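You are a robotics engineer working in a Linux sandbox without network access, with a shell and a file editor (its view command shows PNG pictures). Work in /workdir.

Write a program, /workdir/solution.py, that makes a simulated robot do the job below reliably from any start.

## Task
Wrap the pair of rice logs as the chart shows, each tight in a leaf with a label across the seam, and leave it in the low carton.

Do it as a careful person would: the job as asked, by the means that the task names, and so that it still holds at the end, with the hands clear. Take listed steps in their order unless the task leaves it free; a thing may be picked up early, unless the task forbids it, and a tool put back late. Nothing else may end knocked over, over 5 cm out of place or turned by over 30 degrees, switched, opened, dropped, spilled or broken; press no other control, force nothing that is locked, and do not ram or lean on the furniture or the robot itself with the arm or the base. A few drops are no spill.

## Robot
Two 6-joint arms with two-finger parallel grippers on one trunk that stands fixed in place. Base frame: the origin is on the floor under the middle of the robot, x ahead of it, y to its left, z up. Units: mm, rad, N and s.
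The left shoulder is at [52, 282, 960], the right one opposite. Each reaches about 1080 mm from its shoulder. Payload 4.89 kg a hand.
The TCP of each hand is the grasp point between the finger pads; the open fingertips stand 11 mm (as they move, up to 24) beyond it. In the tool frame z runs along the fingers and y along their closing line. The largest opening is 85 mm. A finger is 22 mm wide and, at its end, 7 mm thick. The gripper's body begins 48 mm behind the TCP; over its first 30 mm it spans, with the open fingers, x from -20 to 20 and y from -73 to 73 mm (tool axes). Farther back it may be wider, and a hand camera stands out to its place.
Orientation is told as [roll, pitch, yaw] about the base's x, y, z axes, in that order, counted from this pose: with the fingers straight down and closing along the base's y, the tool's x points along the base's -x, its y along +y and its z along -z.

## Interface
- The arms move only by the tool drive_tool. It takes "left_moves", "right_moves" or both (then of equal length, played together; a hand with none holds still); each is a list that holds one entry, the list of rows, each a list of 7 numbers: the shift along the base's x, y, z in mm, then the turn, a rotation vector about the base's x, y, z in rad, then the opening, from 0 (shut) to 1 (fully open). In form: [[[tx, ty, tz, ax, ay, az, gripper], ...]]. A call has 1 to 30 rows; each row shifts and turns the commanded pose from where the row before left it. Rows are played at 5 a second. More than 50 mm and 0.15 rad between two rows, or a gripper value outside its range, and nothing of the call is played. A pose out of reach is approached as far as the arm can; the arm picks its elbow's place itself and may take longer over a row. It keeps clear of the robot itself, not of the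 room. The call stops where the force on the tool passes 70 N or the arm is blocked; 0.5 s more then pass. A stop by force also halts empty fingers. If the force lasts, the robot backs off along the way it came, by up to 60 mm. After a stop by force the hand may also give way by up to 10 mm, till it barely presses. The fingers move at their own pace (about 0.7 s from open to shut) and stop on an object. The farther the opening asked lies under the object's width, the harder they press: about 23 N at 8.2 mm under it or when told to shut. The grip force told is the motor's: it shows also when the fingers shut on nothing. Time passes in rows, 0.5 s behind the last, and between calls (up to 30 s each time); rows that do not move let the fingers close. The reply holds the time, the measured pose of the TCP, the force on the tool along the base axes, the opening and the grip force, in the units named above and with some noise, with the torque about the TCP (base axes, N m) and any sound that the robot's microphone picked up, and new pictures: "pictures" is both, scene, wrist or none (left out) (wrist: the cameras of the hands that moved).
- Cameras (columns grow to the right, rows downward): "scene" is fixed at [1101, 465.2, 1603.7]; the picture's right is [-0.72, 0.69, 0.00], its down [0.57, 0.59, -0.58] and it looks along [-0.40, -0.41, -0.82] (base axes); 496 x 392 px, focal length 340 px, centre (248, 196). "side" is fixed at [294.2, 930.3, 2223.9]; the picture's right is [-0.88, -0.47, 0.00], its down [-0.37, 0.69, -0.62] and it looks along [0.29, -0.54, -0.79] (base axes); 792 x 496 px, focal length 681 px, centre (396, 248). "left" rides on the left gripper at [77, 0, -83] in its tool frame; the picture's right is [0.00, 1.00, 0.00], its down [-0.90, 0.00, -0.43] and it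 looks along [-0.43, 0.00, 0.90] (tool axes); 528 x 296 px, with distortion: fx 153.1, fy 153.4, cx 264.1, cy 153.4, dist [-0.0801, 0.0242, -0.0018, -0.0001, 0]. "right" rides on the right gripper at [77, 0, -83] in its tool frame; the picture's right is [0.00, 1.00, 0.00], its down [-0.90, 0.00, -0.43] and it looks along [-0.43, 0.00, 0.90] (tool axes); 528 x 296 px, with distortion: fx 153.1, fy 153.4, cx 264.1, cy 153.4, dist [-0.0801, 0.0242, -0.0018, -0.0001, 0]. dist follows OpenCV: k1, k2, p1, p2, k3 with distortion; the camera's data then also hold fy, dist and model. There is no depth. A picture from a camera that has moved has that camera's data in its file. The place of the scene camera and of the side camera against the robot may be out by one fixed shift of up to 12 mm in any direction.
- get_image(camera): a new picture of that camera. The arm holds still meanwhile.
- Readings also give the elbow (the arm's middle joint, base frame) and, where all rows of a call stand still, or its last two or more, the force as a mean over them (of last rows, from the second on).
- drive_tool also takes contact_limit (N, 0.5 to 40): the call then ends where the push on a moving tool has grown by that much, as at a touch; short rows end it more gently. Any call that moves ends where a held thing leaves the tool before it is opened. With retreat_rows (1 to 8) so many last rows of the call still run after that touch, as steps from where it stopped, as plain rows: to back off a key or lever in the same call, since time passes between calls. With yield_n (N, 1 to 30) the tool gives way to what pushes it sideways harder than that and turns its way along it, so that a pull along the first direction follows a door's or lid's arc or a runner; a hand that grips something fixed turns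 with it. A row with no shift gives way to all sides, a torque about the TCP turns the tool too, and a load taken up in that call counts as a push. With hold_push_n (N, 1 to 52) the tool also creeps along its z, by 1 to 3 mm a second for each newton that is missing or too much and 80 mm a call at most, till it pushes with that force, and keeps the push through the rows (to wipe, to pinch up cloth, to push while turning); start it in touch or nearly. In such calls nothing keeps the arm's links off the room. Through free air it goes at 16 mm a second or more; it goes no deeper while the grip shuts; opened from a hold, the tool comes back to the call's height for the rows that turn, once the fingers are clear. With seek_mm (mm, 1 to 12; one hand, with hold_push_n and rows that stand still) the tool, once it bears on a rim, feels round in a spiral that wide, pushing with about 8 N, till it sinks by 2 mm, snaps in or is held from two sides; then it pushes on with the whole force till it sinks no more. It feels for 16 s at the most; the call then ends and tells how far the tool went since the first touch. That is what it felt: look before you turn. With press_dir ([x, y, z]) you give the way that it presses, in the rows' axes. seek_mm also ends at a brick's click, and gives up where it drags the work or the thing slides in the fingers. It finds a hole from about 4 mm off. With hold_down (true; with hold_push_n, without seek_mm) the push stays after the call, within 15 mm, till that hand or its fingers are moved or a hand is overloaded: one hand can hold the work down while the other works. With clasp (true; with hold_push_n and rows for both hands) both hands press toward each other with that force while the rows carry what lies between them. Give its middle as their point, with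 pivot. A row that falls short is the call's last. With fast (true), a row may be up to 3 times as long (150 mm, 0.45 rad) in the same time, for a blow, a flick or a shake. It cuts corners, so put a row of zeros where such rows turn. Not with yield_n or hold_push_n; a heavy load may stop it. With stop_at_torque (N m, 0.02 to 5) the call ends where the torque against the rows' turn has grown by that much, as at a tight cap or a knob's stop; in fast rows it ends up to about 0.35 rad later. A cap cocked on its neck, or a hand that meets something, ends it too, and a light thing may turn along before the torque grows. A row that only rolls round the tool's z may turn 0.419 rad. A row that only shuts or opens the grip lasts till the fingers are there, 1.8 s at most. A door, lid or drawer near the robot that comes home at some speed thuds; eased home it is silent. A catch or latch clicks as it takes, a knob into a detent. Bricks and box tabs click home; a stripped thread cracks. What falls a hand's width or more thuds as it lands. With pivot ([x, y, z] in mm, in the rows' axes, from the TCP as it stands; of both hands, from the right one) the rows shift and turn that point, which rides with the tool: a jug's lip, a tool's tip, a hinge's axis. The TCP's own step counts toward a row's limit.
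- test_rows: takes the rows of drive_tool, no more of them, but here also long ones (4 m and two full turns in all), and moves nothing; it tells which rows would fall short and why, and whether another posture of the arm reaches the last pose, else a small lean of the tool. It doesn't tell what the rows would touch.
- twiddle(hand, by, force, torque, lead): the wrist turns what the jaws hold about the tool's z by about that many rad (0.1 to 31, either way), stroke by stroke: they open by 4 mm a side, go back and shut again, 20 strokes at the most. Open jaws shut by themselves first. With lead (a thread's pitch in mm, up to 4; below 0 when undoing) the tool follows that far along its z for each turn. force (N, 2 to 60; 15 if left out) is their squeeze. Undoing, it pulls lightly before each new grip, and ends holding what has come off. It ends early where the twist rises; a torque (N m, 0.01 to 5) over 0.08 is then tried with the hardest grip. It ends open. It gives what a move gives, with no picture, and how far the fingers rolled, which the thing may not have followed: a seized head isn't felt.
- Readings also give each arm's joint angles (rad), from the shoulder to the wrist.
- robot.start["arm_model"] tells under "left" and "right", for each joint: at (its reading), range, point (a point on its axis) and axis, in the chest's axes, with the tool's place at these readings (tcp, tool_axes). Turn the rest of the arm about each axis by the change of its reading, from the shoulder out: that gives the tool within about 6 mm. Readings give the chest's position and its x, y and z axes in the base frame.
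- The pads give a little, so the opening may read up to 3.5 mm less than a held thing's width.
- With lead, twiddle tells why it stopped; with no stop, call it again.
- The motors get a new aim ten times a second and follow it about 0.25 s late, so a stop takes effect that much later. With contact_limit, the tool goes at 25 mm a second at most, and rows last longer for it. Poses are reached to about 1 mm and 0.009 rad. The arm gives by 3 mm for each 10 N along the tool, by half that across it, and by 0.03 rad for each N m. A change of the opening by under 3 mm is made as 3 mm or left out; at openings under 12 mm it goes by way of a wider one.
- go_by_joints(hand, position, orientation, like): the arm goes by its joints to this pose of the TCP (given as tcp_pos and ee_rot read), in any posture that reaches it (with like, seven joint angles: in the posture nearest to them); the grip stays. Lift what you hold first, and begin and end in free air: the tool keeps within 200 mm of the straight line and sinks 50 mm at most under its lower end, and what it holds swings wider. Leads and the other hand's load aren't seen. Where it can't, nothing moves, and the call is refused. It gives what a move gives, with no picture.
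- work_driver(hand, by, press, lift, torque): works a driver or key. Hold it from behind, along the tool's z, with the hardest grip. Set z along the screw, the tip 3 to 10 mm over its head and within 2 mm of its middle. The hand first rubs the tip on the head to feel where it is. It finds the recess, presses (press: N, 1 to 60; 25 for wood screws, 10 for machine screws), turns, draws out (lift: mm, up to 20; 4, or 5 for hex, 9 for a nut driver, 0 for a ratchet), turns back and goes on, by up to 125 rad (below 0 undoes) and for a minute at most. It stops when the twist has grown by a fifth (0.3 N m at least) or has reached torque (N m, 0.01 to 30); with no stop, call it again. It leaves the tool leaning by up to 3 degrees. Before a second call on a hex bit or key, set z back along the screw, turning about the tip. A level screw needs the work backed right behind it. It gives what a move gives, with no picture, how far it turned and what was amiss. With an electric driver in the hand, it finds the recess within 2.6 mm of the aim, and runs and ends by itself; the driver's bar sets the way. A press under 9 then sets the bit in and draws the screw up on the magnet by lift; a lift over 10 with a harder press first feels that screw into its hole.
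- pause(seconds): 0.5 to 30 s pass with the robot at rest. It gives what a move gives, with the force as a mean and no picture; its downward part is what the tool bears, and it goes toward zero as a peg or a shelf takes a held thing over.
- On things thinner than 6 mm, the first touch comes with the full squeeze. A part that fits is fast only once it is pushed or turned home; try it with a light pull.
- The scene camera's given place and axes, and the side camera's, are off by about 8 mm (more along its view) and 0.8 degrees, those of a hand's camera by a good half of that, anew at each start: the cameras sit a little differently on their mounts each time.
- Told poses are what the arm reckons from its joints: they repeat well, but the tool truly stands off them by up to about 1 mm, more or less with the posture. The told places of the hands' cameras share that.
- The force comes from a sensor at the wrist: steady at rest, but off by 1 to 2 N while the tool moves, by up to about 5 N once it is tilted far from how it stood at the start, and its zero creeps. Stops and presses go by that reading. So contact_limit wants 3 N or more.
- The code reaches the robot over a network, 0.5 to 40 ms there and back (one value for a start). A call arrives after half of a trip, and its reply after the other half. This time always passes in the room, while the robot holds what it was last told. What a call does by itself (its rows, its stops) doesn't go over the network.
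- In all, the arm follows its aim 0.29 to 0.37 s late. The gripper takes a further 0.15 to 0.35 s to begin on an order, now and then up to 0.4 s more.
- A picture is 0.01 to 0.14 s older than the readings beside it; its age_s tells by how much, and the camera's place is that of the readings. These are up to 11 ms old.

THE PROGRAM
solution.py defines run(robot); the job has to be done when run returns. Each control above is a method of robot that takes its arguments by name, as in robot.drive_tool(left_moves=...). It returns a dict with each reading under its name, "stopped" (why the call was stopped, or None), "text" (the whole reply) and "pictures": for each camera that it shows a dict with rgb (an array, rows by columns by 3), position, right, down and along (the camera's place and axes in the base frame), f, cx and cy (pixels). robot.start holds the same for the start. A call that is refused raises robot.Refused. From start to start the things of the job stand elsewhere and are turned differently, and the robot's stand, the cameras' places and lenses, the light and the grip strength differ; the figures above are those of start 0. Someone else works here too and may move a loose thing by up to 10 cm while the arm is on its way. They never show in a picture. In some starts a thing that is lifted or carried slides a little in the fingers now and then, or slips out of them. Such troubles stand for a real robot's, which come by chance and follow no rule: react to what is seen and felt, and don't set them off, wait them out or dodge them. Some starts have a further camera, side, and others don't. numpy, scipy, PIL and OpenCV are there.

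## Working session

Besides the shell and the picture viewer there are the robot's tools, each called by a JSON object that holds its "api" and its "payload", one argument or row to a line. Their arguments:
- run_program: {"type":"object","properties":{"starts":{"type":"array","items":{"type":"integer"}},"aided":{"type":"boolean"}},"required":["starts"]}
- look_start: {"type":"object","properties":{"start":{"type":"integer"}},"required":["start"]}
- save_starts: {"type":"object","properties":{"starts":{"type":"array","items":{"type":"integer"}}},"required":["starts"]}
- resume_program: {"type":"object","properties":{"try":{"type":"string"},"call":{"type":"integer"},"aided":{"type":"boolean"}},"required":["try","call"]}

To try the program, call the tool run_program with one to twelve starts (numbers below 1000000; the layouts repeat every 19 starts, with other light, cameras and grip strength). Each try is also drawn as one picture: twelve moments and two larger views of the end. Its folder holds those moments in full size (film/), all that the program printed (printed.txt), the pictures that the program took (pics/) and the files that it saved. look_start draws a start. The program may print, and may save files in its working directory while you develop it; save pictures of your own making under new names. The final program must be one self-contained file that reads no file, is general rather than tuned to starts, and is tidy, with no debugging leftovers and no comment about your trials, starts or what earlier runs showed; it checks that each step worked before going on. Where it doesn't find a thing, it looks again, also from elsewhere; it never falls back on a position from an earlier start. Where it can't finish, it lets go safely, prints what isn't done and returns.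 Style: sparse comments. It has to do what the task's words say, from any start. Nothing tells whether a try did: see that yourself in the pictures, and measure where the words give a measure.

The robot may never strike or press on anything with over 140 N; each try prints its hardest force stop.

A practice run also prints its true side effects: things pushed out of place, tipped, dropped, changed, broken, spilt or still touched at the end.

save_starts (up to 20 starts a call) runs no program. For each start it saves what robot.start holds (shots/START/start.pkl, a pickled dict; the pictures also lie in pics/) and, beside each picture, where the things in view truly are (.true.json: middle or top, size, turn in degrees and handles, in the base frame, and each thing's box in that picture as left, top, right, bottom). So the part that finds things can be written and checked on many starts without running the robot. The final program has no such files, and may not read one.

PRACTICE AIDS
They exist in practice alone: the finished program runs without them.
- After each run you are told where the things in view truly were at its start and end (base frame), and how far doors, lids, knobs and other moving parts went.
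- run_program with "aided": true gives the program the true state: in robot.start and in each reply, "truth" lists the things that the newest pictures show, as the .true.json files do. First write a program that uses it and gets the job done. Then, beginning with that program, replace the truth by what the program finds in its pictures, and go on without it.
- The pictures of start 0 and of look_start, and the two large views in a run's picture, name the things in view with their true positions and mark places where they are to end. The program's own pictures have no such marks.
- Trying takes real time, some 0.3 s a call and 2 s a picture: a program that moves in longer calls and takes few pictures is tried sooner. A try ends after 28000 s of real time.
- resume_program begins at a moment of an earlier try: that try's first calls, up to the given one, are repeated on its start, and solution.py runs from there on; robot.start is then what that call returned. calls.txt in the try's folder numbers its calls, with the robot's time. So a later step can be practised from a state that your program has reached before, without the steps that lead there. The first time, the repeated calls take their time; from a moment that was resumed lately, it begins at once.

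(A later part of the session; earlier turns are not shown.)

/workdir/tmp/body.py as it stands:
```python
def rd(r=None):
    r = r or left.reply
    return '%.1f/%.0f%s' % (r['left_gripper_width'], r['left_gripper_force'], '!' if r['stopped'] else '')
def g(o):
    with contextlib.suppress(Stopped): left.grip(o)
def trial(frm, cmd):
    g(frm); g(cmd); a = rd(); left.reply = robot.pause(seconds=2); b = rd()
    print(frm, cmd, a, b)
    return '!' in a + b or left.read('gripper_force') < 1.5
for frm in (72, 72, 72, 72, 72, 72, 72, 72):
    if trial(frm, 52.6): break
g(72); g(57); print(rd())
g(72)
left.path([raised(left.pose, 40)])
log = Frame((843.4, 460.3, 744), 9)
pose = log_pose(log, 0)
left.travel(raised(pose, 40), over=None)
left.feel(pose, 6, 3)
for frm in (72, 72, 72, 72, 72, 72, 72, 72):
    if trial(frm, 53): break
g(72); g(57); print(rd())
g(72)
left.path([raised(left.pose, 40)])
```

{"api": "run_program", "payload": {
  "starts": [443,444,445,446,447,448,449,450,451,452,453,454]
}}

```text
start 443: the program ran to its end; ended at 531 s after 298 calls; force stops 0; side effects: none; picture: runs/095_start443/film.png
truly, at the start (base frame, mm): low carton top [799.0, -318.0, 744.0], turned -72.0 degrees; long banana leaf middle [813.0, 70.0, 765.0], its own corners [[899.0, 96.0, 765.0], [735.0, 114.0, 765.0], [727.0, 45.0, 765.0], [891.0, 26.0, 765.0]], 100% lying open; long banana leaf middle [800.0, -49.0, 765.0], its own corners [[886.0, -23.0, 765.0], [722.0, -5.0, 765.0], [714.0, -75.0, 765.0], [878.0, -93.0, 765.0]], 100% lying open; sticky rice log middle [735.0, 303.0, 760.0], turned 10.0 degrees; sticky rice log middle [804.0, 315.0, 760.0], turned 10.0 degrees; sticky label middle [1008.0, -240.0, 834.0], its own corners [[987.0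, -251.0, 858.0], [1012.0, -264.0, 858.0], [1029.0, -230.0, 809.0], [1003.0, -218.0, 809.0]], 72% lying open; sticky label middle [1057.0, -264.0, 834.0], its own corners [[1036.0, -275.0, 858.0], [1061.0, -287.0, 858.0], [1077.0, -254.0, 809.0], [1052.0, -241.0, 809.0]], 71% lying open; low carton middle [799.0, -318.0, 760.0], turned -72.0 degrees; small blue tray middle [770.0, 309.0, 745.0], turned -80.0 degrees
truly, at the end (base frame, mm): low carton top [799.0, -318.0, 744.0], turned -72.0 degrees; long banana leaf middle [809.0, -348.0, 763.0], its own corners [[846.0, -339.0, 782.0], [842.0, -344.0, 747.0], [777.0, -371.0, 747.0], [781.0, -363.0, 783.0]], 27% lying open; long banana leaf middle [792.0, -295.0, 763.0], its own corners [[827.0, -279.0, 782.0], [825.0, -291.0, 746.0], [760.0, -318.0, 747.0], [761.0, -301.0, 781.0]], 27% lying open; sticky rice log middle [806.0, -345.0, 761.0], turned -73.0 degrees; sticky rice log middle [789.0, -292.0, 761.0], turned -72.0 degrees; sticky label middle [807.0, -344.0, 773.0], its own corners [[815.0, -323.0, 760.0], [788.0, -332.0, 760.0], [800.0, -368.0, 764.0], [826.0, -359.0, 763.0]], 72% lying open; sticky label middle [789.0, -292.0, 772.0], its own corners [[797.0, -270.0, 759.0], [771.0, -279.0, 758.0], [781.0, -315.0, 762.0], [807.0, -305.0, 762.0]], 71% lying open; small blue tray middle [771.0, 309.0, 745.0], turned -80.0 degrees; low carton middle [799.0, -318.0, 760.0], turned -72.0 degrees
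Both rolls are wrapped, labelled and in the carton.

start 444: the program ran to its end; ended at 563 s after 324 calls; force stops 0; side effects: none; picture: runs/095_start444/film.png
truly, at the start (base frame, mm): low carton top [764.0, -217.0, 744.0], turned -103.0 degrees; long banana leaf middle [805.0, 191.0, 765.0], its own corners [[892.0, 215.0, 765.0], [728.0, 237.0, 765.0], [719.0, 167.0, 765.0], [883.0, 146.0, 765.0]], 100% lying open; long banana leaf middle [790.0, 72.0, 765.0], its own corners [[876.0, 96.0, 765.0], [713.0, 118.0, 765.0], [703.0, 48.0, 765.0], [867.0, 27.0, 765.0]], 100% lying open; sticky rice log middle [735.0, 380.0, 760.0], turned 18.0 degrees; sticky rice log middle [802.0, 402.0, 760.0], turned 18.0 degrees; sticky label middle [891.0, -197.0, 834.0], its own corners [[868.0, -202.0, 858.0], [888.0, -221.0, 858.0], [913.0, -193.0, 809.0], [893.0, -174.0, 809.0]], 71% lying open; sticky label middle [931.0, -234.0, 834.0], its own corners [[908.0, -238.0, 858.0], [928.0, -257.0, 858.0], [953.0, -229.0, 809.0], [933.0, -211.0, 809.0]], 73% lying open; low carton middle [764.0, -217.0, 760.0], turned -103.0 degrees; small blue tray middle [769.0, 391.0, 745.0], turned -72.0 degrees; wrapping board middle [825.0, 128.0, 752.0], turned -97.0 degrees
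truly, at the end (base frame, mm): low carton top [764.0, -217.0, 744.0], turned -103.0 degrees; long banana leaf middle [756.0, -247.0, 763.0], its own corners [[794.0, -251.0, 783.0], [785.0, -264.0, 745.0], [717.0, -248.0, 748.0], [727.0, -233.0, 782.0]], 26% lying open; long banana leaf middle [768.0, -192.0, 763.0], its own corners [[803.0, -198.0, 784.0], [798.0, -207.0, 747.0], [729.0, -195.0, 748.0], [735.0, -185.0, 783.0]], 26% lying open; sticky rice log middle [756.0, -243.0, 761.0], turned -103.0 degrees; sticky rice log middle [764.0, -187.0, 761.0], turned -103.0 degrees; sticky label middle [756.0, -243.0, 772.0], its own corners [[774.0, -229.0, 760.0], [747.0, -222.0, 759.0], [738.0, -258.0, 761.0], [765.0, -263.0, 761.0]], 70% lying open; sticky label middle [767.0, -186.0, 773.0], its own corners [[783.0, -173.0, 758.0], [755.0, -167.0, 760.0], [749.0, -203.0, 764.0], [777.0, -209.0, 764.0]], 71% lying open; small blue tray middle [769.0, 392.0, 745.0], turned -72.0 degrees; low carton middle [764.0, -217.0, 760.0], turned -103.0 degrees; wrapping board middle [825.0, 128.0, 752.0], turned -97.0 degrees
Trying again: the fold is slack, or the log has turned in it
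Both rolls are wrapped, labelled and in the carton.

start 445: the program ran to its end; ended at 620 s after 361 calls; force stops 0; side effects: none; picture: runs/095_start445/film.png
truly, at the start (base frame, mm): low carton top [773.0, -292.0, 744.0], turned -54.0 degrees; long banana leaf middle [814.0, 79.0, 765.0], its own corners [[902.0, 97.0, 765.0], [740.0, 129.0, 765.0], [727.0, 60.0, 765.0], [889.0, 29.0, 765.0]], 100% lying open; long banana leaf middle [792.0, -39.0, 765.0], its own corners [[879.0, -20.0, 765.0], [717.0, 11.0, 765.0], [704.0, -58.0, 765.0], [866.0, -89.0, 765.0]], 100% lying open; sticky rice log middle [793.0, 325.0, 760.0], turned -21.0 degrees; sticky rice log middle [858.0, 301.0, 760.0], turned -21.0 degrees; sticky label middle [1023.0, -250.0, 834.0], its own corners [[1001.0, -260.0, 858.0], [1026.0, -273.0, 858.0], [1044.0, -240.0, 809.0], [1019.0, -227.0, 809.0]], 71% lying open; sticky label middle [1070.0, -275.0, 834.0], its own corners [[1049.0, -285.0, 858.0], [1074.0, -298.0, 858.0], [1091.0, -265.0, 809.0], [1067.0, -252.0, 809.0]], 74% lying open; low carton middle [773.0, -292.0, 760.0], turned -54.0 degrees; small blue tray middle [825.0, 313.0, 745.0], turned -111.0 degrees; wrapping board middle [830.0, 15.0, 752.0], turned -101.0 degrees
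truly, at the end (base frame, mm): low carton top [773.0, -292.0, 744.0], turned -54.0 degrees; long banana leaf middle [791.0, -317.0, 764.0], its own corners [[819.0, -290.0, 784.0], [822.0, -306.0, 750.0], [770.0, -351.0, 751.0], [764.0, -333.0, 784.0]], 27% lying open; long banana leaf middle [761.0, -272.0, 760.0], its own corners [[801.0, -259.0, 777.0], [782.0, -247.0, 745.0], [727.0, -291.0, 745.0], [744.0, -299.0, 778.0]], 27% lying open; sticky rice log middle [785.0, -317.0, 761.0], turned -54.0 degrees; sticky rice log middle [757.0, -271.0, 762.0], turned -53.0 degrees; sticky label middle [786.0, -312.0, 773.0], its own corners [[788.0, -292.0, 755.0], [766.0, -309.0, 755.0], [788.0, -338.0, 769.0], [810.0, -320.0, 768.0]], 69% lying open; sticky label middle [757.0, -270.0, 772.0], its own corners [[758.0, -247.0, 760.0], [736.0, -264.0, 759.0], [757.0, -294.0, 762.0], [779.0, -277.0, 762.0]], 72% lying open; low carton middle [773.0, -292.0, 760.0], turned -54.0 degrees; small blue tray middle [826.0, 313.0, 745.0], turned -111.0 degrees
A stroke failed: the left hand missed its grip
A stroke failed: a finger stands on the roll
A stroke failed: a finger stands on the roll
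A stroke failed: a finger stands on the roll
A stroke failed: a finger stands on the roll
A stroke failed: a finger stands on the roll
Trying again: the roll does not turn
Both rolls are wrapped, labelled and in the carton.

start 446: the program ran to its end; ended at 594 s after 339 calls; force stops 0; side effects: none; picture: runs/095_start446/film.png
truly, at the start (base frame, mm): low carton top [753.0, -65.0, 744.0], turned -101.0 degrees; long banana leaf middle [848.0, 261.0, 765.0], its own corners [[935.0, 280.0, 765.0], [773.0, 310.0, 765.0], [760.0, 242.0, 765.0], [922.0, 211.0, 765.0]], 100% lying open; long banana leaf middle [825.0, 143.0, 765.0], its own corners [[913.0, 162.0, 765.0], [751.0, 192.0, 765.0], [738.0, 124.0, 765.0], [900.0, 93.0, 765.0]], 100% lying open; sticky rice log middle [745.0, 469.0, 760.0], turned -14.0 degrees; sticky rice log middle [813.0, 452.0, 760.0], turned -14.0 degrees; sticky label middle [903.0, -121.0, 834.0], its own corners [[881.0, -130.0, 858.0], [906.0, -144.0, 858.0], [924.0, -112.0, 809.0], [900.0, -98.0, 809.0]], 71% lying open; sticky label middle [950.0, -148.0, 834.0], its own corners [[928.0, -157.0, 858.0], [952.0, -171.0, 858.0], [971.0, -139.0, 809.0], [947.0, -125.0, 809.0]], 71% lying open; small blue tray middle [779.0, 460.0, 745.0], turned -104.0 degrees; low carton middle [753.0, -65.0, 760.0], turned -101.0 degrees; wrapping board middle [864.0, 197.0, 752.0], turned -101.0 degrees
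truly, at the end (base frame, mm): low carton top [753.0, -65.0, 744.0], turned -101.0 degrees; long banana leaf middle [745.0, -93.0, 765.0], its own corners [[785.0, -97.0, 783.0], [770.0, -115.0, 759.0], [703.0, -102.0, 765.0], [718.0, -78.0, 779.0]], 28% lying open; long banana leaf middle [756.0, -42.0, 762.0], its own corners [[792.0, -53.0, 782.0], [788.0, -53.0, 745.0], [720.0, -39.0, 745.0], [724.0, -37.0, 783.0]], 26% lying open; sticky rice log middle [742.0, -91.0, 761.0], turned -77.0 degrees; sticky rice log middle [757.0, -38.0, 761.0], turned -102.0 degrees; sticky label middle [745.0, -89.0, 773.0], its own corners [[767.0, -76.0, 760.0], [739.0, -72.0, 755.0], [724.0, -106.0, 766.0], [751.0, -112.0, 764.0]], 73% lying open; sticky label middle [756.0, -36.0, 772.0], its own corners [[774.0, -24.0, 756.0], [746.0, -19.0, 755.0], [738.0, -53.0, 766.0], [765.0, -58.0, 766.0]], 68% lying open; small blue tray middle [780.0, 460.0, 745.0], turned -104.0 degrees; wrapping board middle [864.0, 197.0, 752.0], turned -101.0 degrees
Trying again: the fold is slack, or the log has turned in it
Both rolls are wrapped, labelled and in the carton.

start 447: the program ran to its end; ended at 582 s after 320 calls; force stops 0; side effects: none; picture: runs/095_start447/film.png
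truly, at the start (base frame, mm): low carton top [764.0, -139.0, 744.0], turned -90.0 degrees; long banana leaf middle [836.0, 236.0, 765.0], its own corners [[913.0, 282.0, 765.0], [749.0, 261.0, 765.0], [758.0, 191.0, 765.0], [922.0, 212.0, 765.0]], 100% lying open; long banana leaf middle [851.0, 117.0, 765.0], its own corners [[928.0, 162.0, 765.0], [765.0, 142.0, 765.0], [774.0, 72.0, 765.0], [937.0, 93.0, 765.0]], 100% lying open; sticky rice log middle [773.0, 450.0, 760.0], turned 9.0 degrees; sticky rice log middle [843.0, 460.0, 760.0], turned 9.0 degrees; sticky label middle [919.0, -151.0, 834.0], its own corners [[902.0, -167.0, 858.0], [929.0, -173.0, 858.0], [936.0, -136.0, 809.0], [909.0, -131.0, 809.0]], 69% lying open; sticky label middle [972.0, -162.0, 834.0], its own corners [[955.0, -178.0, 858.0], [982.0, -183.0, 858.0], [989.0, -146.0, 809.0], [962.0, -141.0, 809.0]], 71% lying open; small blue tray middle [808.0, 455.0, 745.0], turned -81.0 degrees; low carton middle [764.0, -139.0, 760.0], turned -90.0 degrees; wrapping board middle [871.0, 180.0, 752.0], turned -83.0 degrees
truly, at the end (base frame, mm): low carton top [764.0, -139.0, 744.0], turned -90.0 degrees; long banana leaf middle [764.0, -169.0, 762.0], its own corners [[803.0, -171.0, 780.0], [797.0, -174.0, 745.0], [727.0, -176.0, 747.0], [733.0, -170.0, 783.0]], 26% lying open; long banana leaf middle [764.0, -116.0, 764.0], its own corners [[799.0, -108.0, 782.0], [797.0, -126.0, 748.0], [727.0, -129.0, 750.0], [729.0, -111.0, 783.0]], 24% lying open; sticky rice log middle [761.0, -164.0, 761.0], turned -88.0 degrees; sticky rice log middle [764.0, -112.0, 762.0], turned -90.0 degrees; sticky label middle [764.0, -168.0, 772.0], its own corners [[779.0, -146.0, 767.0], [752.0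, -146.0, 765.0], [748.0, -183.0, 757.0], [776.0, -183.0, 755.0]], 69% lying open; sticky label middle [763.0, -113.0, 772.0], its own corners [[775.0, -95.0, 761.0], [747.0, -94.0, 763.0], [750.0, -131.0, 760.0], [778.0, -131.0, 760.0]], 71% lying open; small blue tray middle [808.0, 455.0, 745.0], turned -81.0 degrees; low carton middle [764.0, -139.0, 760.0], turned -90.0 degrees; wrapping board middle [871.0, 180.0, 752.0], turned -83.0 degrees
Trying again: the fold is slack, or the log has turned in it
Trying again: the fold is slack, or the log has turned in it
Both rolls are wrapped, labelled and in the carton.

start 448: the program ran to its end; ended at 760 s after 468 calls; force stops 0; side effects: none; picture: runs/095_start448/film.png
truly, at the start (base frame, mm): low carton top [787.0, -223.0, 744.0], turned -104.0 degrees; long banana leaf middle [810.0, 190.0, 765.0], its own corners [[899.0, 205.0, 765.0], [738.0, 242.0, 765.0], [722.0, 174.0, 765.0], [883.0, 137.0, 765.0]], 100% lying open; long banana leaf middle [784.0, 73.0, 765.0], its own corners [[872.0, 88.0, 765.0], [711.0, 125.0, 765.0], [696.0, 57.0, 765.0], [856.0, 20.0, 765.0]], 100% lying open; sticky rice log middle [747.0, 406.0, 760.0], turned -12.0 degrees; sticky rice log middle [816.0, 392.0, 760.0], turned -12.0 degrees; sticky label middle [962.0, -196.0, 834.0], its own corners [[942.0, -208.0, 858.0], [968.0, -219.0, 858.0], [982.0, -184.0, 809.0], [956.0, -174.0, 809.0]], 71% lying open; sticky label middle [1012.0, -217.0, 834.0], its own corners [[992.0, -229.0, 858.0], [1018.0, -240.0, 858.0], [1032.0, -205.0, 809.0], [1006.0, -195.0, 809.0]], 71% lying open; low carton middle [787.0, -223.0, 760.0], turned -104.0 degrees; small blue tray middle [782.0, 399.0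, 745.0], turned -102.0 degrees; wrapping board middle [824.0, 125.0, 752.0], turned -103.0 degrees
truly, at the end (base frame, mm): low carton top [787.0, -223.0, 744.0], turned -104.0 degrees; long banana leaf middle [779.0, -251.0, 762.0], its own corners [[815.0, -263.0, 783.0], [809.0, -261.0, 745.0], [741.0, -247.0, 744.0], [747.0, -244.0, 782.0]], 26% lying open; long banana leaf middle [780.0, 107.0, 783.0], its own corners [[814.0, 93.0, 799.0], [809.0, 101.0, 769.0], [741.0, 112.0, 767.0], [746.0, 109.0, 804.0]], 27% lying open; sticky rice log middle [776.0, -247.0, 761.0], turned -105.0 degrees; sticky rice log middle [769.0, 115.0, 782.0], turned -107.0 degrees; sticky label middle [777.0, -246.0, 772.0], its own corners [[795.0, -234.0, 759.0], [768.0, -226.0, 759.0], [759.0, -261.0, 762.0], [786.0, -268.0, 762.0]], 68% lying open; sticky label middle [781.0, 109.0, 793.0], its own corners [[799.0, 127.0, 783.0], [771.0, 133.0, 786.0], [763.0, 96.0, 780.0], [789.0, 88.0, 779.0]], 73% lying open; small blue tray middle [782.0, 399.0, 745.0], turned -102.0 degrees; low carton middle [787.0, -223.0, 760.0], turned -104.0 degrees; wrapping board middle [824.0, 125.0, 752.0], turned -103.0 degrees
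A stroke failed: stopped in row 8 (left hand): the force on the tool changed by as much as was asked; the commanded pose now lies on the row's line, as far along as the tool got
Trying again: stopped in row 9 (left hand): the held thing left the tool; the commanded pose is now the measured one
A stroke failed: the left hand missed its grip
A stroke failed: the left hand missed its grip
Trying again: the roll is not in sight
Trying again: the roll is not in sight
Trying again: the roll is not in sight
Trying again: the roll is not in sight
Trying again: the roll is not in sight
Trying again: the roll is not in sight
Trying again: the roll is not in sight
Not done: 1 of the two rolls not wrapped, labelled and packed, since the roll is not in sight.

start 449: the program ran to its end; ended at 520 s after 291 calls; force stops 0; side effects: none; picture: runs/095_start449/film.png
truly, at the start (base frame, mm): low carton top [743.0, -251.0, 744.0], turned -64.0 degrees; long banana leaf middle [794.0, 76.0, 765.0], its own corners [[868.0, 127.0, 765.0], [706.0, 94.0, 765.0], [720.0, 25.0, 765.0], [882.0, 58.0, 765.0]], 100% lying open; long banana leaf middle [818.0, -41.0, 765.0], its own corners [[892.0, 9.0, 765.0], [730.0, -24.0, 765.0], [745.0, -92.0, 765.0], [906.0, -59.0, 765.0]], 100% lying open; sticky rice log middle [711.0, 286.0, 760.0], turned 14.0 degrees; sticky rice log middle [779.0, 303.0, 760.0], turned 14.0 degrees; sticky label middle [910.0, -309.0, 834.0], its own corners [[889.0, -321.0, 858.0], [915.0, -332.0, 858.0], [930.0, -298.0, 809.0], [904.0, -287.0, 809.0]], 70% lying open; sticky label middle [959.0, -330.0, 834.0], its own corners [[939.0, -342.0, 858.0], [965.0, -353.0, 858.0], [979.0, -319.0, 809.0], [954.0, -308.0, 809.0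]], 71% lying open; small blue tray middle [745.0, 295.0, 745.0], turned -76.0 degrees; low carton middle [743.0, -251.0, 760.0], turned -64.0 degrees; wrapping board middle [833.0, 23.0, 752.0], turned -78.0 degrees; label holder middle [961.0, -257.0, 791.0], turned -23.0 degrees
truly, at the end (base frame, mm): low carton top [743.0, -251.0, 744.0], turned -64.0 degrees; long banana leaf middle [755.0, -280.0, 762.0], its own corners [[795.0, -266.0, 778.0], [783.0, -268.0, 745.0], [722.0, -302.0, 745.0], [730.0, -293.0, 780.0]], 29% lying open; long banana leaf middle [731.0, -231.0, 763.0], its own corners [[762.0, -209.0, 782.0], [763.0, -224.0, 748.0], [701.0, -257.0, 748.0], [699.0, -239.0, 781.0]], 27% lying open; sticky rice log middle [751.0, -277.0, 761.0], turned -63.0 degrees; sticky rice log middle [724.0, -230.0, 761.0], turned -65.0 degrees; sticky label middle [753.0, -278.0, 772.0], its own corners [[756.0, -254.0, 763.0], [731.0, -267.0, 763.0], [749.0, -301.0, 759.0], [774.0, -288.0, 759.0]], 75% lying open; sticky label middle [727.0, -227.0, 772.0], its own corners [[734.0, -206.0, 757.0], [709.0, -218.0, 756.0], [723.0, -251.0, 765.0], [748.0, -239.0, 764.0]], 70% lying open; small blue tray middle [745.0, 295.0, 745.0], turned -76.0 degrees; low carton middle [743.0, -251.0, 760.0], turned -64.0 degrees
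Both rolls are wrapped, labelled and in the carton.

start 450: the program ran to its end; ended at 527 s after 308 calls; force stops 0; side effects: none; picture: runs/095_start450/film.png
truly, at the start (base frame, mm): low carton top [808.0, -331.0, 744.0], turned -81.0 degrees; long banana leaf middle [781.0, 51.0, 765.0], its own corners [[861.0, 92.0, 765.0], [696.0, 80.0, 765.0], [701.0, 11.0, 765.0], [866.0, 22.0, 765.0]], 100% lying open; long banana leaf middle [790.0, -68.0, 765.0], its own corners [[869.0, -27.0, 765.0], [705.0, -39.0, 765.0], [710.0, -109.0, 765.0], [874.0, -97.0, 765.0]], 100% lying open; sticky rice log middle [735.0, 311.0, 760.0], turned -20.0 degrees; sticky rice log middle [801.0, 287.0, 760.0], turned -20.0 degrees; sticky label middle [1013.0, -251.0, 834.0], its own corners [[992.0, -261.0, 858.0], [1017.0, -275.0, 858.0], [1034.0, -242.0, 809.0], [1010.0, -229.0, 809.0]], 70% lying open; sticky label middle [1061.0, -277.0, 834.0], its own corners [[1039.0, -287.0, 858.0], [1064.0, -301.0, 858.0], [1082.0, -268.0, 809.0], [1057.0, -255.0, 809.0]], 70% lying open; small blue tray middle [768.0, 299.0, 745.0], turned -110.0 degrees; wrapping board middle [813.0, -6.0, 752.0], turned -86.0 degrees; low carton middle [808.0, -331.0, 760.0], turned -81.0 degrees
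truly, at the end (base frame, mm): low carton top [808.0, -331.0, 744.0], turned -81.0 degrees; long banana leaf middle [814.0, -362.0, 762.0], its own corners [[852.0, -355.0, 781.0], [845.0, -358.0, 745.0], [777.0, -375.0, 745.0], [783.0, -368.0, 783.0]], 27% lying open; long banana leaf middle [802.0, -307.0, 762.0], its own corners [[840.0, -305.0, 782.0], [836.0, -306.0, 745.0], [767.0, -320.0, 745.0], [771.0, -314.0, 782.0]], 28% lying open; sticky rice log middle [812.0, -358.0, 761.0], turned -80.0 degrees; sticky rice log middle [800.0, -302.0, 761.0], turned -81.0 degrees; sticky label middle [812.0, -357.0, 772.0], its own corners [[822.0, -337.0, 759.0], [795.0, -342.0, 758.0], [801.0, -379.0, 763.0], [829.0, -374.0, 762.0]], 70% lying open; sticky label middle [800.0, -304.0, 772.0], its own corners [[811.0, -282.0, 762.0], [784.0, -287.0, 761.0], [788.0, -325.0, 761.0], [816.0, -320.0, 760.0]], 71% lying open; small blue tray middle [768.0, 299.0, 745.0], turned -110.0 degrees; low carton middle [808.0, -331.0, 760.0], turned -81.0 degrees
Trying again: the fold is slack, or the log has turned in it
Both rolls are wrapped, labelled and in the carton.

start 451: the program ran to its end; ended at 503 s after 286 calls; force stops 0; side effects: none; picture: runs/095_start451/film.png
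truly, at the start (base frame, mm): low carton top [736.0, -224.0, 744.0], turned -89.0 degrees; long banana leaf middle [785.0, 100.0, 765.0], its own corners [[858.0, 151.0, 765.0], [697.0, 117.0, 765.0], [712.0, 48.0, 765.0], [873.0, 83.0, 765.0]], 100% lying open; long banana leaf middle [810.0, -18.0, 765.0], its own corners [[884.0, 34.0, 765.0], [722.0, -1.0, 765.0], [737.0, -69.0, 765.0], [898.0, -34.0, 765.0]], 100% lying open; sticky rice log middle [702.0, 295.0, 760.0], turned -1.0 degrees; sticky rice log middle [772.0, 294.0, 760.0], turned -1.0 degrees; sticky label middle [886.0, -258.0, 834.0], its own corners [[865.0, -268.0, 858.0], [889.0, -282.0, 858.0], [907.0, -249.0, 809.0], [883.0, -235.0, 809.0]], 71% lying open; sticky label middle [933.0, -284.0, 834.0], its own corners [[912.0, -294.0, 858.0], [936.0, -308.0, 858.0], [955.0, -275.0, 809.0], [930.0, -262.0, 809.0]], 71% lying open; low carton middle [736.0, -224.0, 760.0], turned -89.0 degrees; small blue tray middle [737.0, 295.0, 745.0], turned -91.0 degrees; wrapping board middle [825.0, 47.0, 752.0], turned -78.0 degrees
truly, at the end (base frame, mm): low carton top [736.0, -224.0, 744.0], turned -89.0 degrees; long banana leaf middle [734.0, -257.0, 762.0], its own corners [[774.0, -259.0, 783.0], [765.0, -258.0, 745.0], [695.0, -264.0, 745.0], [704.0, -256.0, 782.0]], 27% lying open; long banana leaf middle [737.0, -202.0, 762.0], its own corners [[777.0, -204.0, 782.0], [767.0, -203.0, 745.0], [697.0, -208.0, 746.0], [707.0, -200.0, 782.0]], 27% lying open; sticky rice log middle [732.0, -252.0, 761.0], turned -88.0 degrees; sticky rice log middle [734.0, -198.0, 761.0], turned -89.0 degrees; sticky label middle [731.0, -252.0, 772.0], its own corners [[747.0, -233.0, 761.0], [720.0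, -234.0, 758.0], [716.0, -272.0, 763.0], [744.0, -270.0, 762.0]], 68% lying open; sticky label middle [734.0, -200.0, 772.0], its own corners [[750.0, -180.0, 764.0], [722.0, -181.0, 761.0], [719.0, -217.0, 759.0], [747.0, -216.0, 757.0]], 69% lying open; small blue tray middle [737.0, 295.0, 745.0], turned -91.0 degrees; low carton middle [736.0, -224.0, 760.0], turned -89.0 degrees
Both rolls are wrapped, labelled and in the carton.

start 452: the program ran to its end; ended at 908 s after 558 calls; force stops 0; side effects: none; picture: runs/095_start452/film.png
truly, at the start (base frame, mm): low carton top [761.0, -61.0, 744.0], turned -87.0 degrees; long banana leaf middle [809.0, 287.0, 765.0], its own corners [[889.0, 327.0, 765.0], [724.0, 318.0, 765.0], [728.0, 248.0, 765.0], [893.0, 257.0, 765.0]], 100% lying open; long banana leaf middle [815.0, 167.0, 765.0], its own corners [[895.0, 207.0, 765.0], [731.0, 198.0, 765.0], [734.0, 128.0, 765.0], [899.0, 137.0, 765.0]], 100% lying open; sticky rice log middle [750.0, 493.0, 760.0], turned 2.0 degrees; sticky rice log middle [820.0, 495.0, 760.0], turned 2.0 degrees; sticky label middle [886.0, -100.0, 834.0], its own corners [[863.0, -108.0, 858.0], [886.0, -124.0, 858.0], [908.0, -93.0, 809.0], [885.0, -77.0, 809.0]], 73% lying open; sticky label middle [930.0, -131.0, 834.0], its own corners [[908.0, -138.0, 858.0], [931.0, -154.0, 858.0], [952.0, -124.0, 809.0], [929.0, -108.0, 809.0]], 73% lying open; low carton middle [761.0, -61.0, 760.0], turned -87.0 degrees; wrapping board middle [839.0, 229.0, 752.0], turned -87.0 degrees; small blue tray middle [785.0, 494.0, 745.0], turned -88.0 degrees
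truly, at the end (base frame, mm): low carton top [761.0, -61.0, 744.0], turned -87.0 degrees; long banana leaf middle [763.0, -91.0, 762.0], its own corners [[802.0, -94.0, 780.0], [795.0, -91.0, 745.0], [725.0, -98.0, 746.0], [732.0, -96.0, 783.0]], 26% lying open; long banana leaf middle [802.0, 235.0, 780.0], its own corners [[839.0, 216.0, 789.0], [833.0, 244.0, 766.0], [763.0, 244.0, 765.0], [770.0, 220.0, 792.0]], 28% lying open; sticky rice log middle [761.0, -87.0, 762.0], turned -87.0 degrees; sticky rice log middle [802.0, 239.0, 783.0], turned -91.0 degrees; sticky label middle [762.0, -86.0, 773.0], its own corners [[775.0, -67.0, 759.0], [747.0, -69.0, 760.0], [749.0, -106.0, 764.0], [777.0, -105.0, 763.0]], 71% lying open; sticky label middle [800.0, 229.0, 789.0], its own corners [[816.0, 249.0, 798.0], [788.0, 251.0, 797.0], [785.0, 226.0, 766.0], [813.0, 226.0, 767.0]], 58% lying open; small blue tray middle [785.0, 494.0, 745.0], turned -88.0 degrees; wrapping board middle [839.0, 229.0, 752.0], turned -87.0 degrees
Trying again: the fold is slack, or the log has turned in it
A stroke failed: a finger stands on the roll
Trying again: the fold is slack, or the log has turned in it
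Trying again: the roll is not in sight
Trying again: the label is not up
Trying again: the label is not up
Trying again: the label is not up
Trying again: the label is not up
Trying again: the label is not up
Trying again: the label is not up
Not done: 1 of the two rolls not wrapped, labelled and packed, since the label is not up.

start 453: the program ran to its end; ended at 553 s after 324 calls; force stops 0; side effects: none; picture: runs/095_start453/film.png
truly, at the start (base frame, mm): low carton top [787.0, -337.0, 744.0], turned -80.0 degrees; long banana leaf middle [816.0, 68.0, 765.0], its own corners [[893.0, 113.0, 765.0], [730.0, 92.0, 765.0], [738.0, 23.0, 765.0], [902.0, 43.0, 765.0]], 100% lying open; long banana leaf middle [831.0, -51.0, 765.0], its own corners [[908.0, -6.0, 765.0], [744.0, -27.0, 765.0], [753.0, -96.0, 765.0], [917.0, -76.0, 765.0]], 100% lying open; sticky rice log middle [844.0, 282.0, 760.0], turned 3.0 degrees; sticky rice log middle [914.0, 285.0, 760.0], turned 3.0 degrees; sticky label middle [933.0, -333.0, 834.0], its own corners [[919.0, -352.0, 858.0], [947.0, -352.0, 858.0], [947.0, -315.0, 809.0], [919.0, -315.0, 809.0]], 71% lying open; sticky label middle [987.0, -333.0, 834.0], its own corners [[973.0, -352.0, 858.0], [1001.0, -352.0, 858.0], [1001.0, -315.0, 809.0], [973.0, -315.0, 809.0]], 71% lying open; low carton middle [787.0, -337.0, 760.0], turned -80.0 degrees; label holder middle [960.0, -265.0, 791.0], turned 0.0 degrees
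truly, at the end (base frame, mm): low carton top [787.0, -337.0, 744.0], turned -80.0 degrees; long banana leaf middle [789.0, -367.0, 763.0], its own corners [[827.0, -360.0, 783.0], [822.0, -369.0, 748.0], [755.0, -388.0, 748.0], [759.0, -373.0, 783.0]], 27% lying open; long banana leaf middle [781.0, -314.0, 763.0], its own corners [[820.0, -310.0, 781.0], [814.0, -317.0, 747.0], [746.0, -334.0, 749.0], [751.0, -323.0, 784.0]], 27% lying open; sticky rice log middle [785.0, -364.0, 761.0], turned -79.0 degrees; sticky rice log middle [780.0, -310.0, 761.0], turned -79.0 degrees; sticky label middle [787.0, -359.0, 773.0], its own corners [[798.0, -343.0, 754.0], [770.0, -349.0, 755.0], [778.0, -385.0, 769.0], [805.0, -378.0, 768.0]], 68% lying open; sticky label middle [780.0, -308.0, 775.0], its own corners [[791.0, -288.0, 761.0], [764.0, -294.0, 759.0], [769.0, -331.0, 767.0], [796.0, -325.0, 766.0]], 69% lying open; low carton middle [787.0, -337.0, 760.0], turned -80.0 degrees; small blue tray middle [880.0, 284.0, 745.0], turned -87.0 degrees
A stroke failed: the left hand missed its grip
A stroke failed: the left hand missed its grip
A stroke failed: a finger stands on the roll
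Both rolls are wrapped, labelled and in the carton.

start 454: the program ran to its end; ended at 521 s after 302 calls; force stops 0; side effects: none; picture: runs/095_start454/film.png
truly, at the start (base frame, mm): low carton top [806.0, -210.0, 744.0], turned -85.0 degrees; long banana leaf middle [795.0, 139.0, 765.0], its own corners [[877.0, 176.0, 765.0], [712.0, 173.0, 765.0], [713.0, 103.0, 765.0], [878.0, 106.0, 765.0]], 100% lying open; long banana leaf middle [797.0, 20.0, 765.0], its own corners [[879.0, 56.0, 765.0], [714.0, 53.0, 765.0], [716.0, -17.0, 765.0], [881.0, -14.0, 765.0]], 100% lying open; sticky rice log middle [850.0, 381.0, 760.0], turned -2.0 degrees; sticky rice log middle [920.0, 379.0, 760.0], turned -2.0 degrees; sticky label middle [994.0, -167.0, 834.0], its own corners [[972.0, -174.0, 858.0], [994.0, -191.0, 858.0], [1016.0, -161.0, 809.0], [994.0, -144.0, 809.0]], 72% lying open; sticky label middle [1037.0, -199.0, 834.0], its own corners [[1015.0, -206.0, 858.0], [1037.0, -223.0, 858.0], [1060.0, -193.0, 809.0], [1037.0, -176.0, 809.0]], 72% lying open; wrapping board middle [824.0, 80.0, 752.0], turned -89.0 degrees; low carton middle [806.0, -210.0, 760.0], turned -85.0 degrees; small blue tray middle [885.0, 380.0, 745.0], turned -92.0 degrees
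truly, at the end (base frame, mm): low carton top [806.0, -210.0, 744.0], turned -85.0 degrees; long banana leaf middle [807.0, -242.0, 762.0], its own corners [[845.0, -241.0, 782.0], [840.0, -240.0, 745.0], [770.0, -247.0, 745.0], [775.0, -245.0, 781.0]], 26% lying open; long banana leaf middle [804.0, -186.0, 763.0], its own corners [[841.0, -178.0, 783.0], [838.0, -192.0, 747.0], [769.0, -202.0, 749.0], [771.0, -184.0, 782.0]], 26% lying open; sticky rice log middle [803.0, -238.0, 762.0], turned -86.0 degrees; sticky rice log middle [805.0, -182.0, 761.0], turned -85.0 degrees; sticky label middle [805.0, -236.0, 772.0], its own corners [[818.0, -219.0, 758.0], [790.0, -221.0, 758.0], [794.0, -258.0, 763.0], [822.0, -255.0, 764.0]], 71% lying open; sticky label middle [803.0, -179.0, 772.0], its own corners [[815.0, -163.0, 754.0], [787.0, -166.0, 755.0], [791.0, -201.0, 767.0], [819.0, -198.0, 766.0]], 66% lying open; small blue tray middle [885.0, 380.0, 745.0], turned -92.0 degrees; low carton middle [806.0, -210.0, 760.0], turned -85.0 degrees
Both rolls are wrapped, labelled and in the carton.
```

```bash
cd /workdir && cat tmp/lst.py dev/mont.py dev/state.py dev/res2.py; ls runs/095_start448 runs/095_start448/pics | head -30
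```

```text
exec(open('dev/state.py').read())
d=sys.argv[1]; t0,t1=float(sys.argv[2]),float(sys.argv[3])
arms,_=state(d,False)
for f,c,t in pics(d):
    if t0<t<t1:
        shot=load(f,arms['left' if 'left' in f else 'right']); p,R=tool_of(shot)
        print(f.split('/')[-1],c,t,p.round(0),'tilt %.0f'%np.degrees(np.arcsin(R[2,1])))
import sys, cv2, glob, numpy as np
# usage: mont.py out scale cols files...
out, sc, cols = sys.argv[1], float(sys.argv[2]), int(sys.argv[3])
ims=[]
for f in sys.argv[4:]:
    crop=None
    if ':' in f:
        f,c=f.split(':'); crop=list(map(int,c.split(',')))
    im=cv2.imread(f)
    if crop: im=im[crop[1]:crop[3],crop[0]:crop[2]]
    im=cv2.resize(im,None,fx=sc,fy=sc,interpolation=cv2.INTER_CUBIC)
    cv2.putText(im,'/'.join(f.split('/')[-3::2]),(4,14),0,0.45,(0,0,255),1)
    ims.append(im)
h=max(i.shape[0] for i in ims); w=max(i.shape[1] for i in ims)
ims=[cv2.copyMakeBorder(i,0,h-i.shape[0]+2,0,w-i.shape[1]+2,0) for i in ims]
while len(ims)%cols: ims.append(np.zeros_like(ims[0]))
cv2.imwrite(out,np.vstack([np.hstack(ims[i:i+cols]) for i in range(0,len(ims),cols)]))
# job state from the pictures of a try of the final build
exec(open('dev/ld.py').read())
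def pics(d):
    fs = sorted((f for f in glob.glob(d + '/pics/*.png') if '/000_' not in f), key=lambda f: int(f.split('/')[-1].split('_')[0]))
    calls = [l.split() for l in open(d + '/calls.txt') if 'get_image' in l]
    return [(f, int(c[0]), float(c[1])) for f, c in zip(fs, calls)]
def load(f, arm):
    pic = json.load(open(f[:-4] + '.json')); pic['rgb'] = cv2.imread(f)[..., ::-1]
    return Shot(arm, pic)
def state(d, full=True):
    P = pics(d); arms = {}
    for name in ('left', 'right'):
        arm = arms[name] = A(); arm.mount = np.zeros(6)
        S = [load(f, arm) for f, *_ in P if name in f][:4]
        if name == 'left': leaves = spot_leaves(S[0]); over = S[0]
        found, _ = align(S, leaves, leaf_outline, LEAFY, (12, 6, 3, 2), calibrate=True)
        if name == 'left': leaves = found
    guess = leaves[0].toward(leaves[1], 0.5).moved(BOARD[0] / 2 + 20 - LEAF_LENGTH / 2)
    board = spot_board(over, guess) or guess
    if not full: return arms, None
    R = [f for f, *_ in P if 'right' in f]
    carton = spot_carton(load(R[4], arms['right']), board)
    blue = spot_blue(load(R[5], arms['right']))
    holder, labels = next(h for h in (spot_holder(load(f, arms['right']), blue) for f in R[6:9]) if h)
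    return arms, dict(board=board, carton=carton, holder=holder, labels=labels)
def tool_of(shot):
    C = np.column_stack([(0, 1, 0), unit((-0.90, 0, -0.43)), unit((-0.43, 0, 0.90))])
    R = shot.axes @ C.T
    return shot.position - R @ (77, 0, -83), R
# usage: res2.py RUN START body.py : resume script for a try of the final build
import subprocess
exec(open('dev/state.py').read())
arms, st = state(f'runs/{sys.argv[1]}_start{sys.argv[2]}')
lit = lambda v: 'Frame(%s, %r)' % (v.o.tolist(), float(v.yaw)) if isinstance(v, Frame) else repr(v)
head = f'''
def run(robot):
    job = DevJob(robot); left, right = job.left, job.right
    left.mount, right.mount = np.array({arms['left'].mount.tolist()}), np.array({arms['right'].mount.tolist()})
''' + ''.join(f'    job.{k} = {lit(v)}\n' for k, v in st.items()) + '''    for arm in (left, right):
        if arm.holding: arm.opening = 33.3
'''
open('tmp/d.py', 'w').write(open('dev/dev.py').read() + head + ''.join('    ' + l for l in open(sys.argv[3])))
subprocess.run(['dev/mk.sh', 'tmp/d.py'])
runs/095_start448:
calls.txt
film
film.png
pics
printed.txt
solution.py

runs/095_start448/pics:
000_left.json
000_left.png
000_right.json
000_right.png
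000_scene.json
000_scene.png
000_side.json
000_side.png
003_left.json
003_left.png
006_left.json
006_left.png
008_left.json
008_left.png
011_left.json
011_left.png
015_right.json
015_right.png
018_right.json
018_right.png
020_right.json
```

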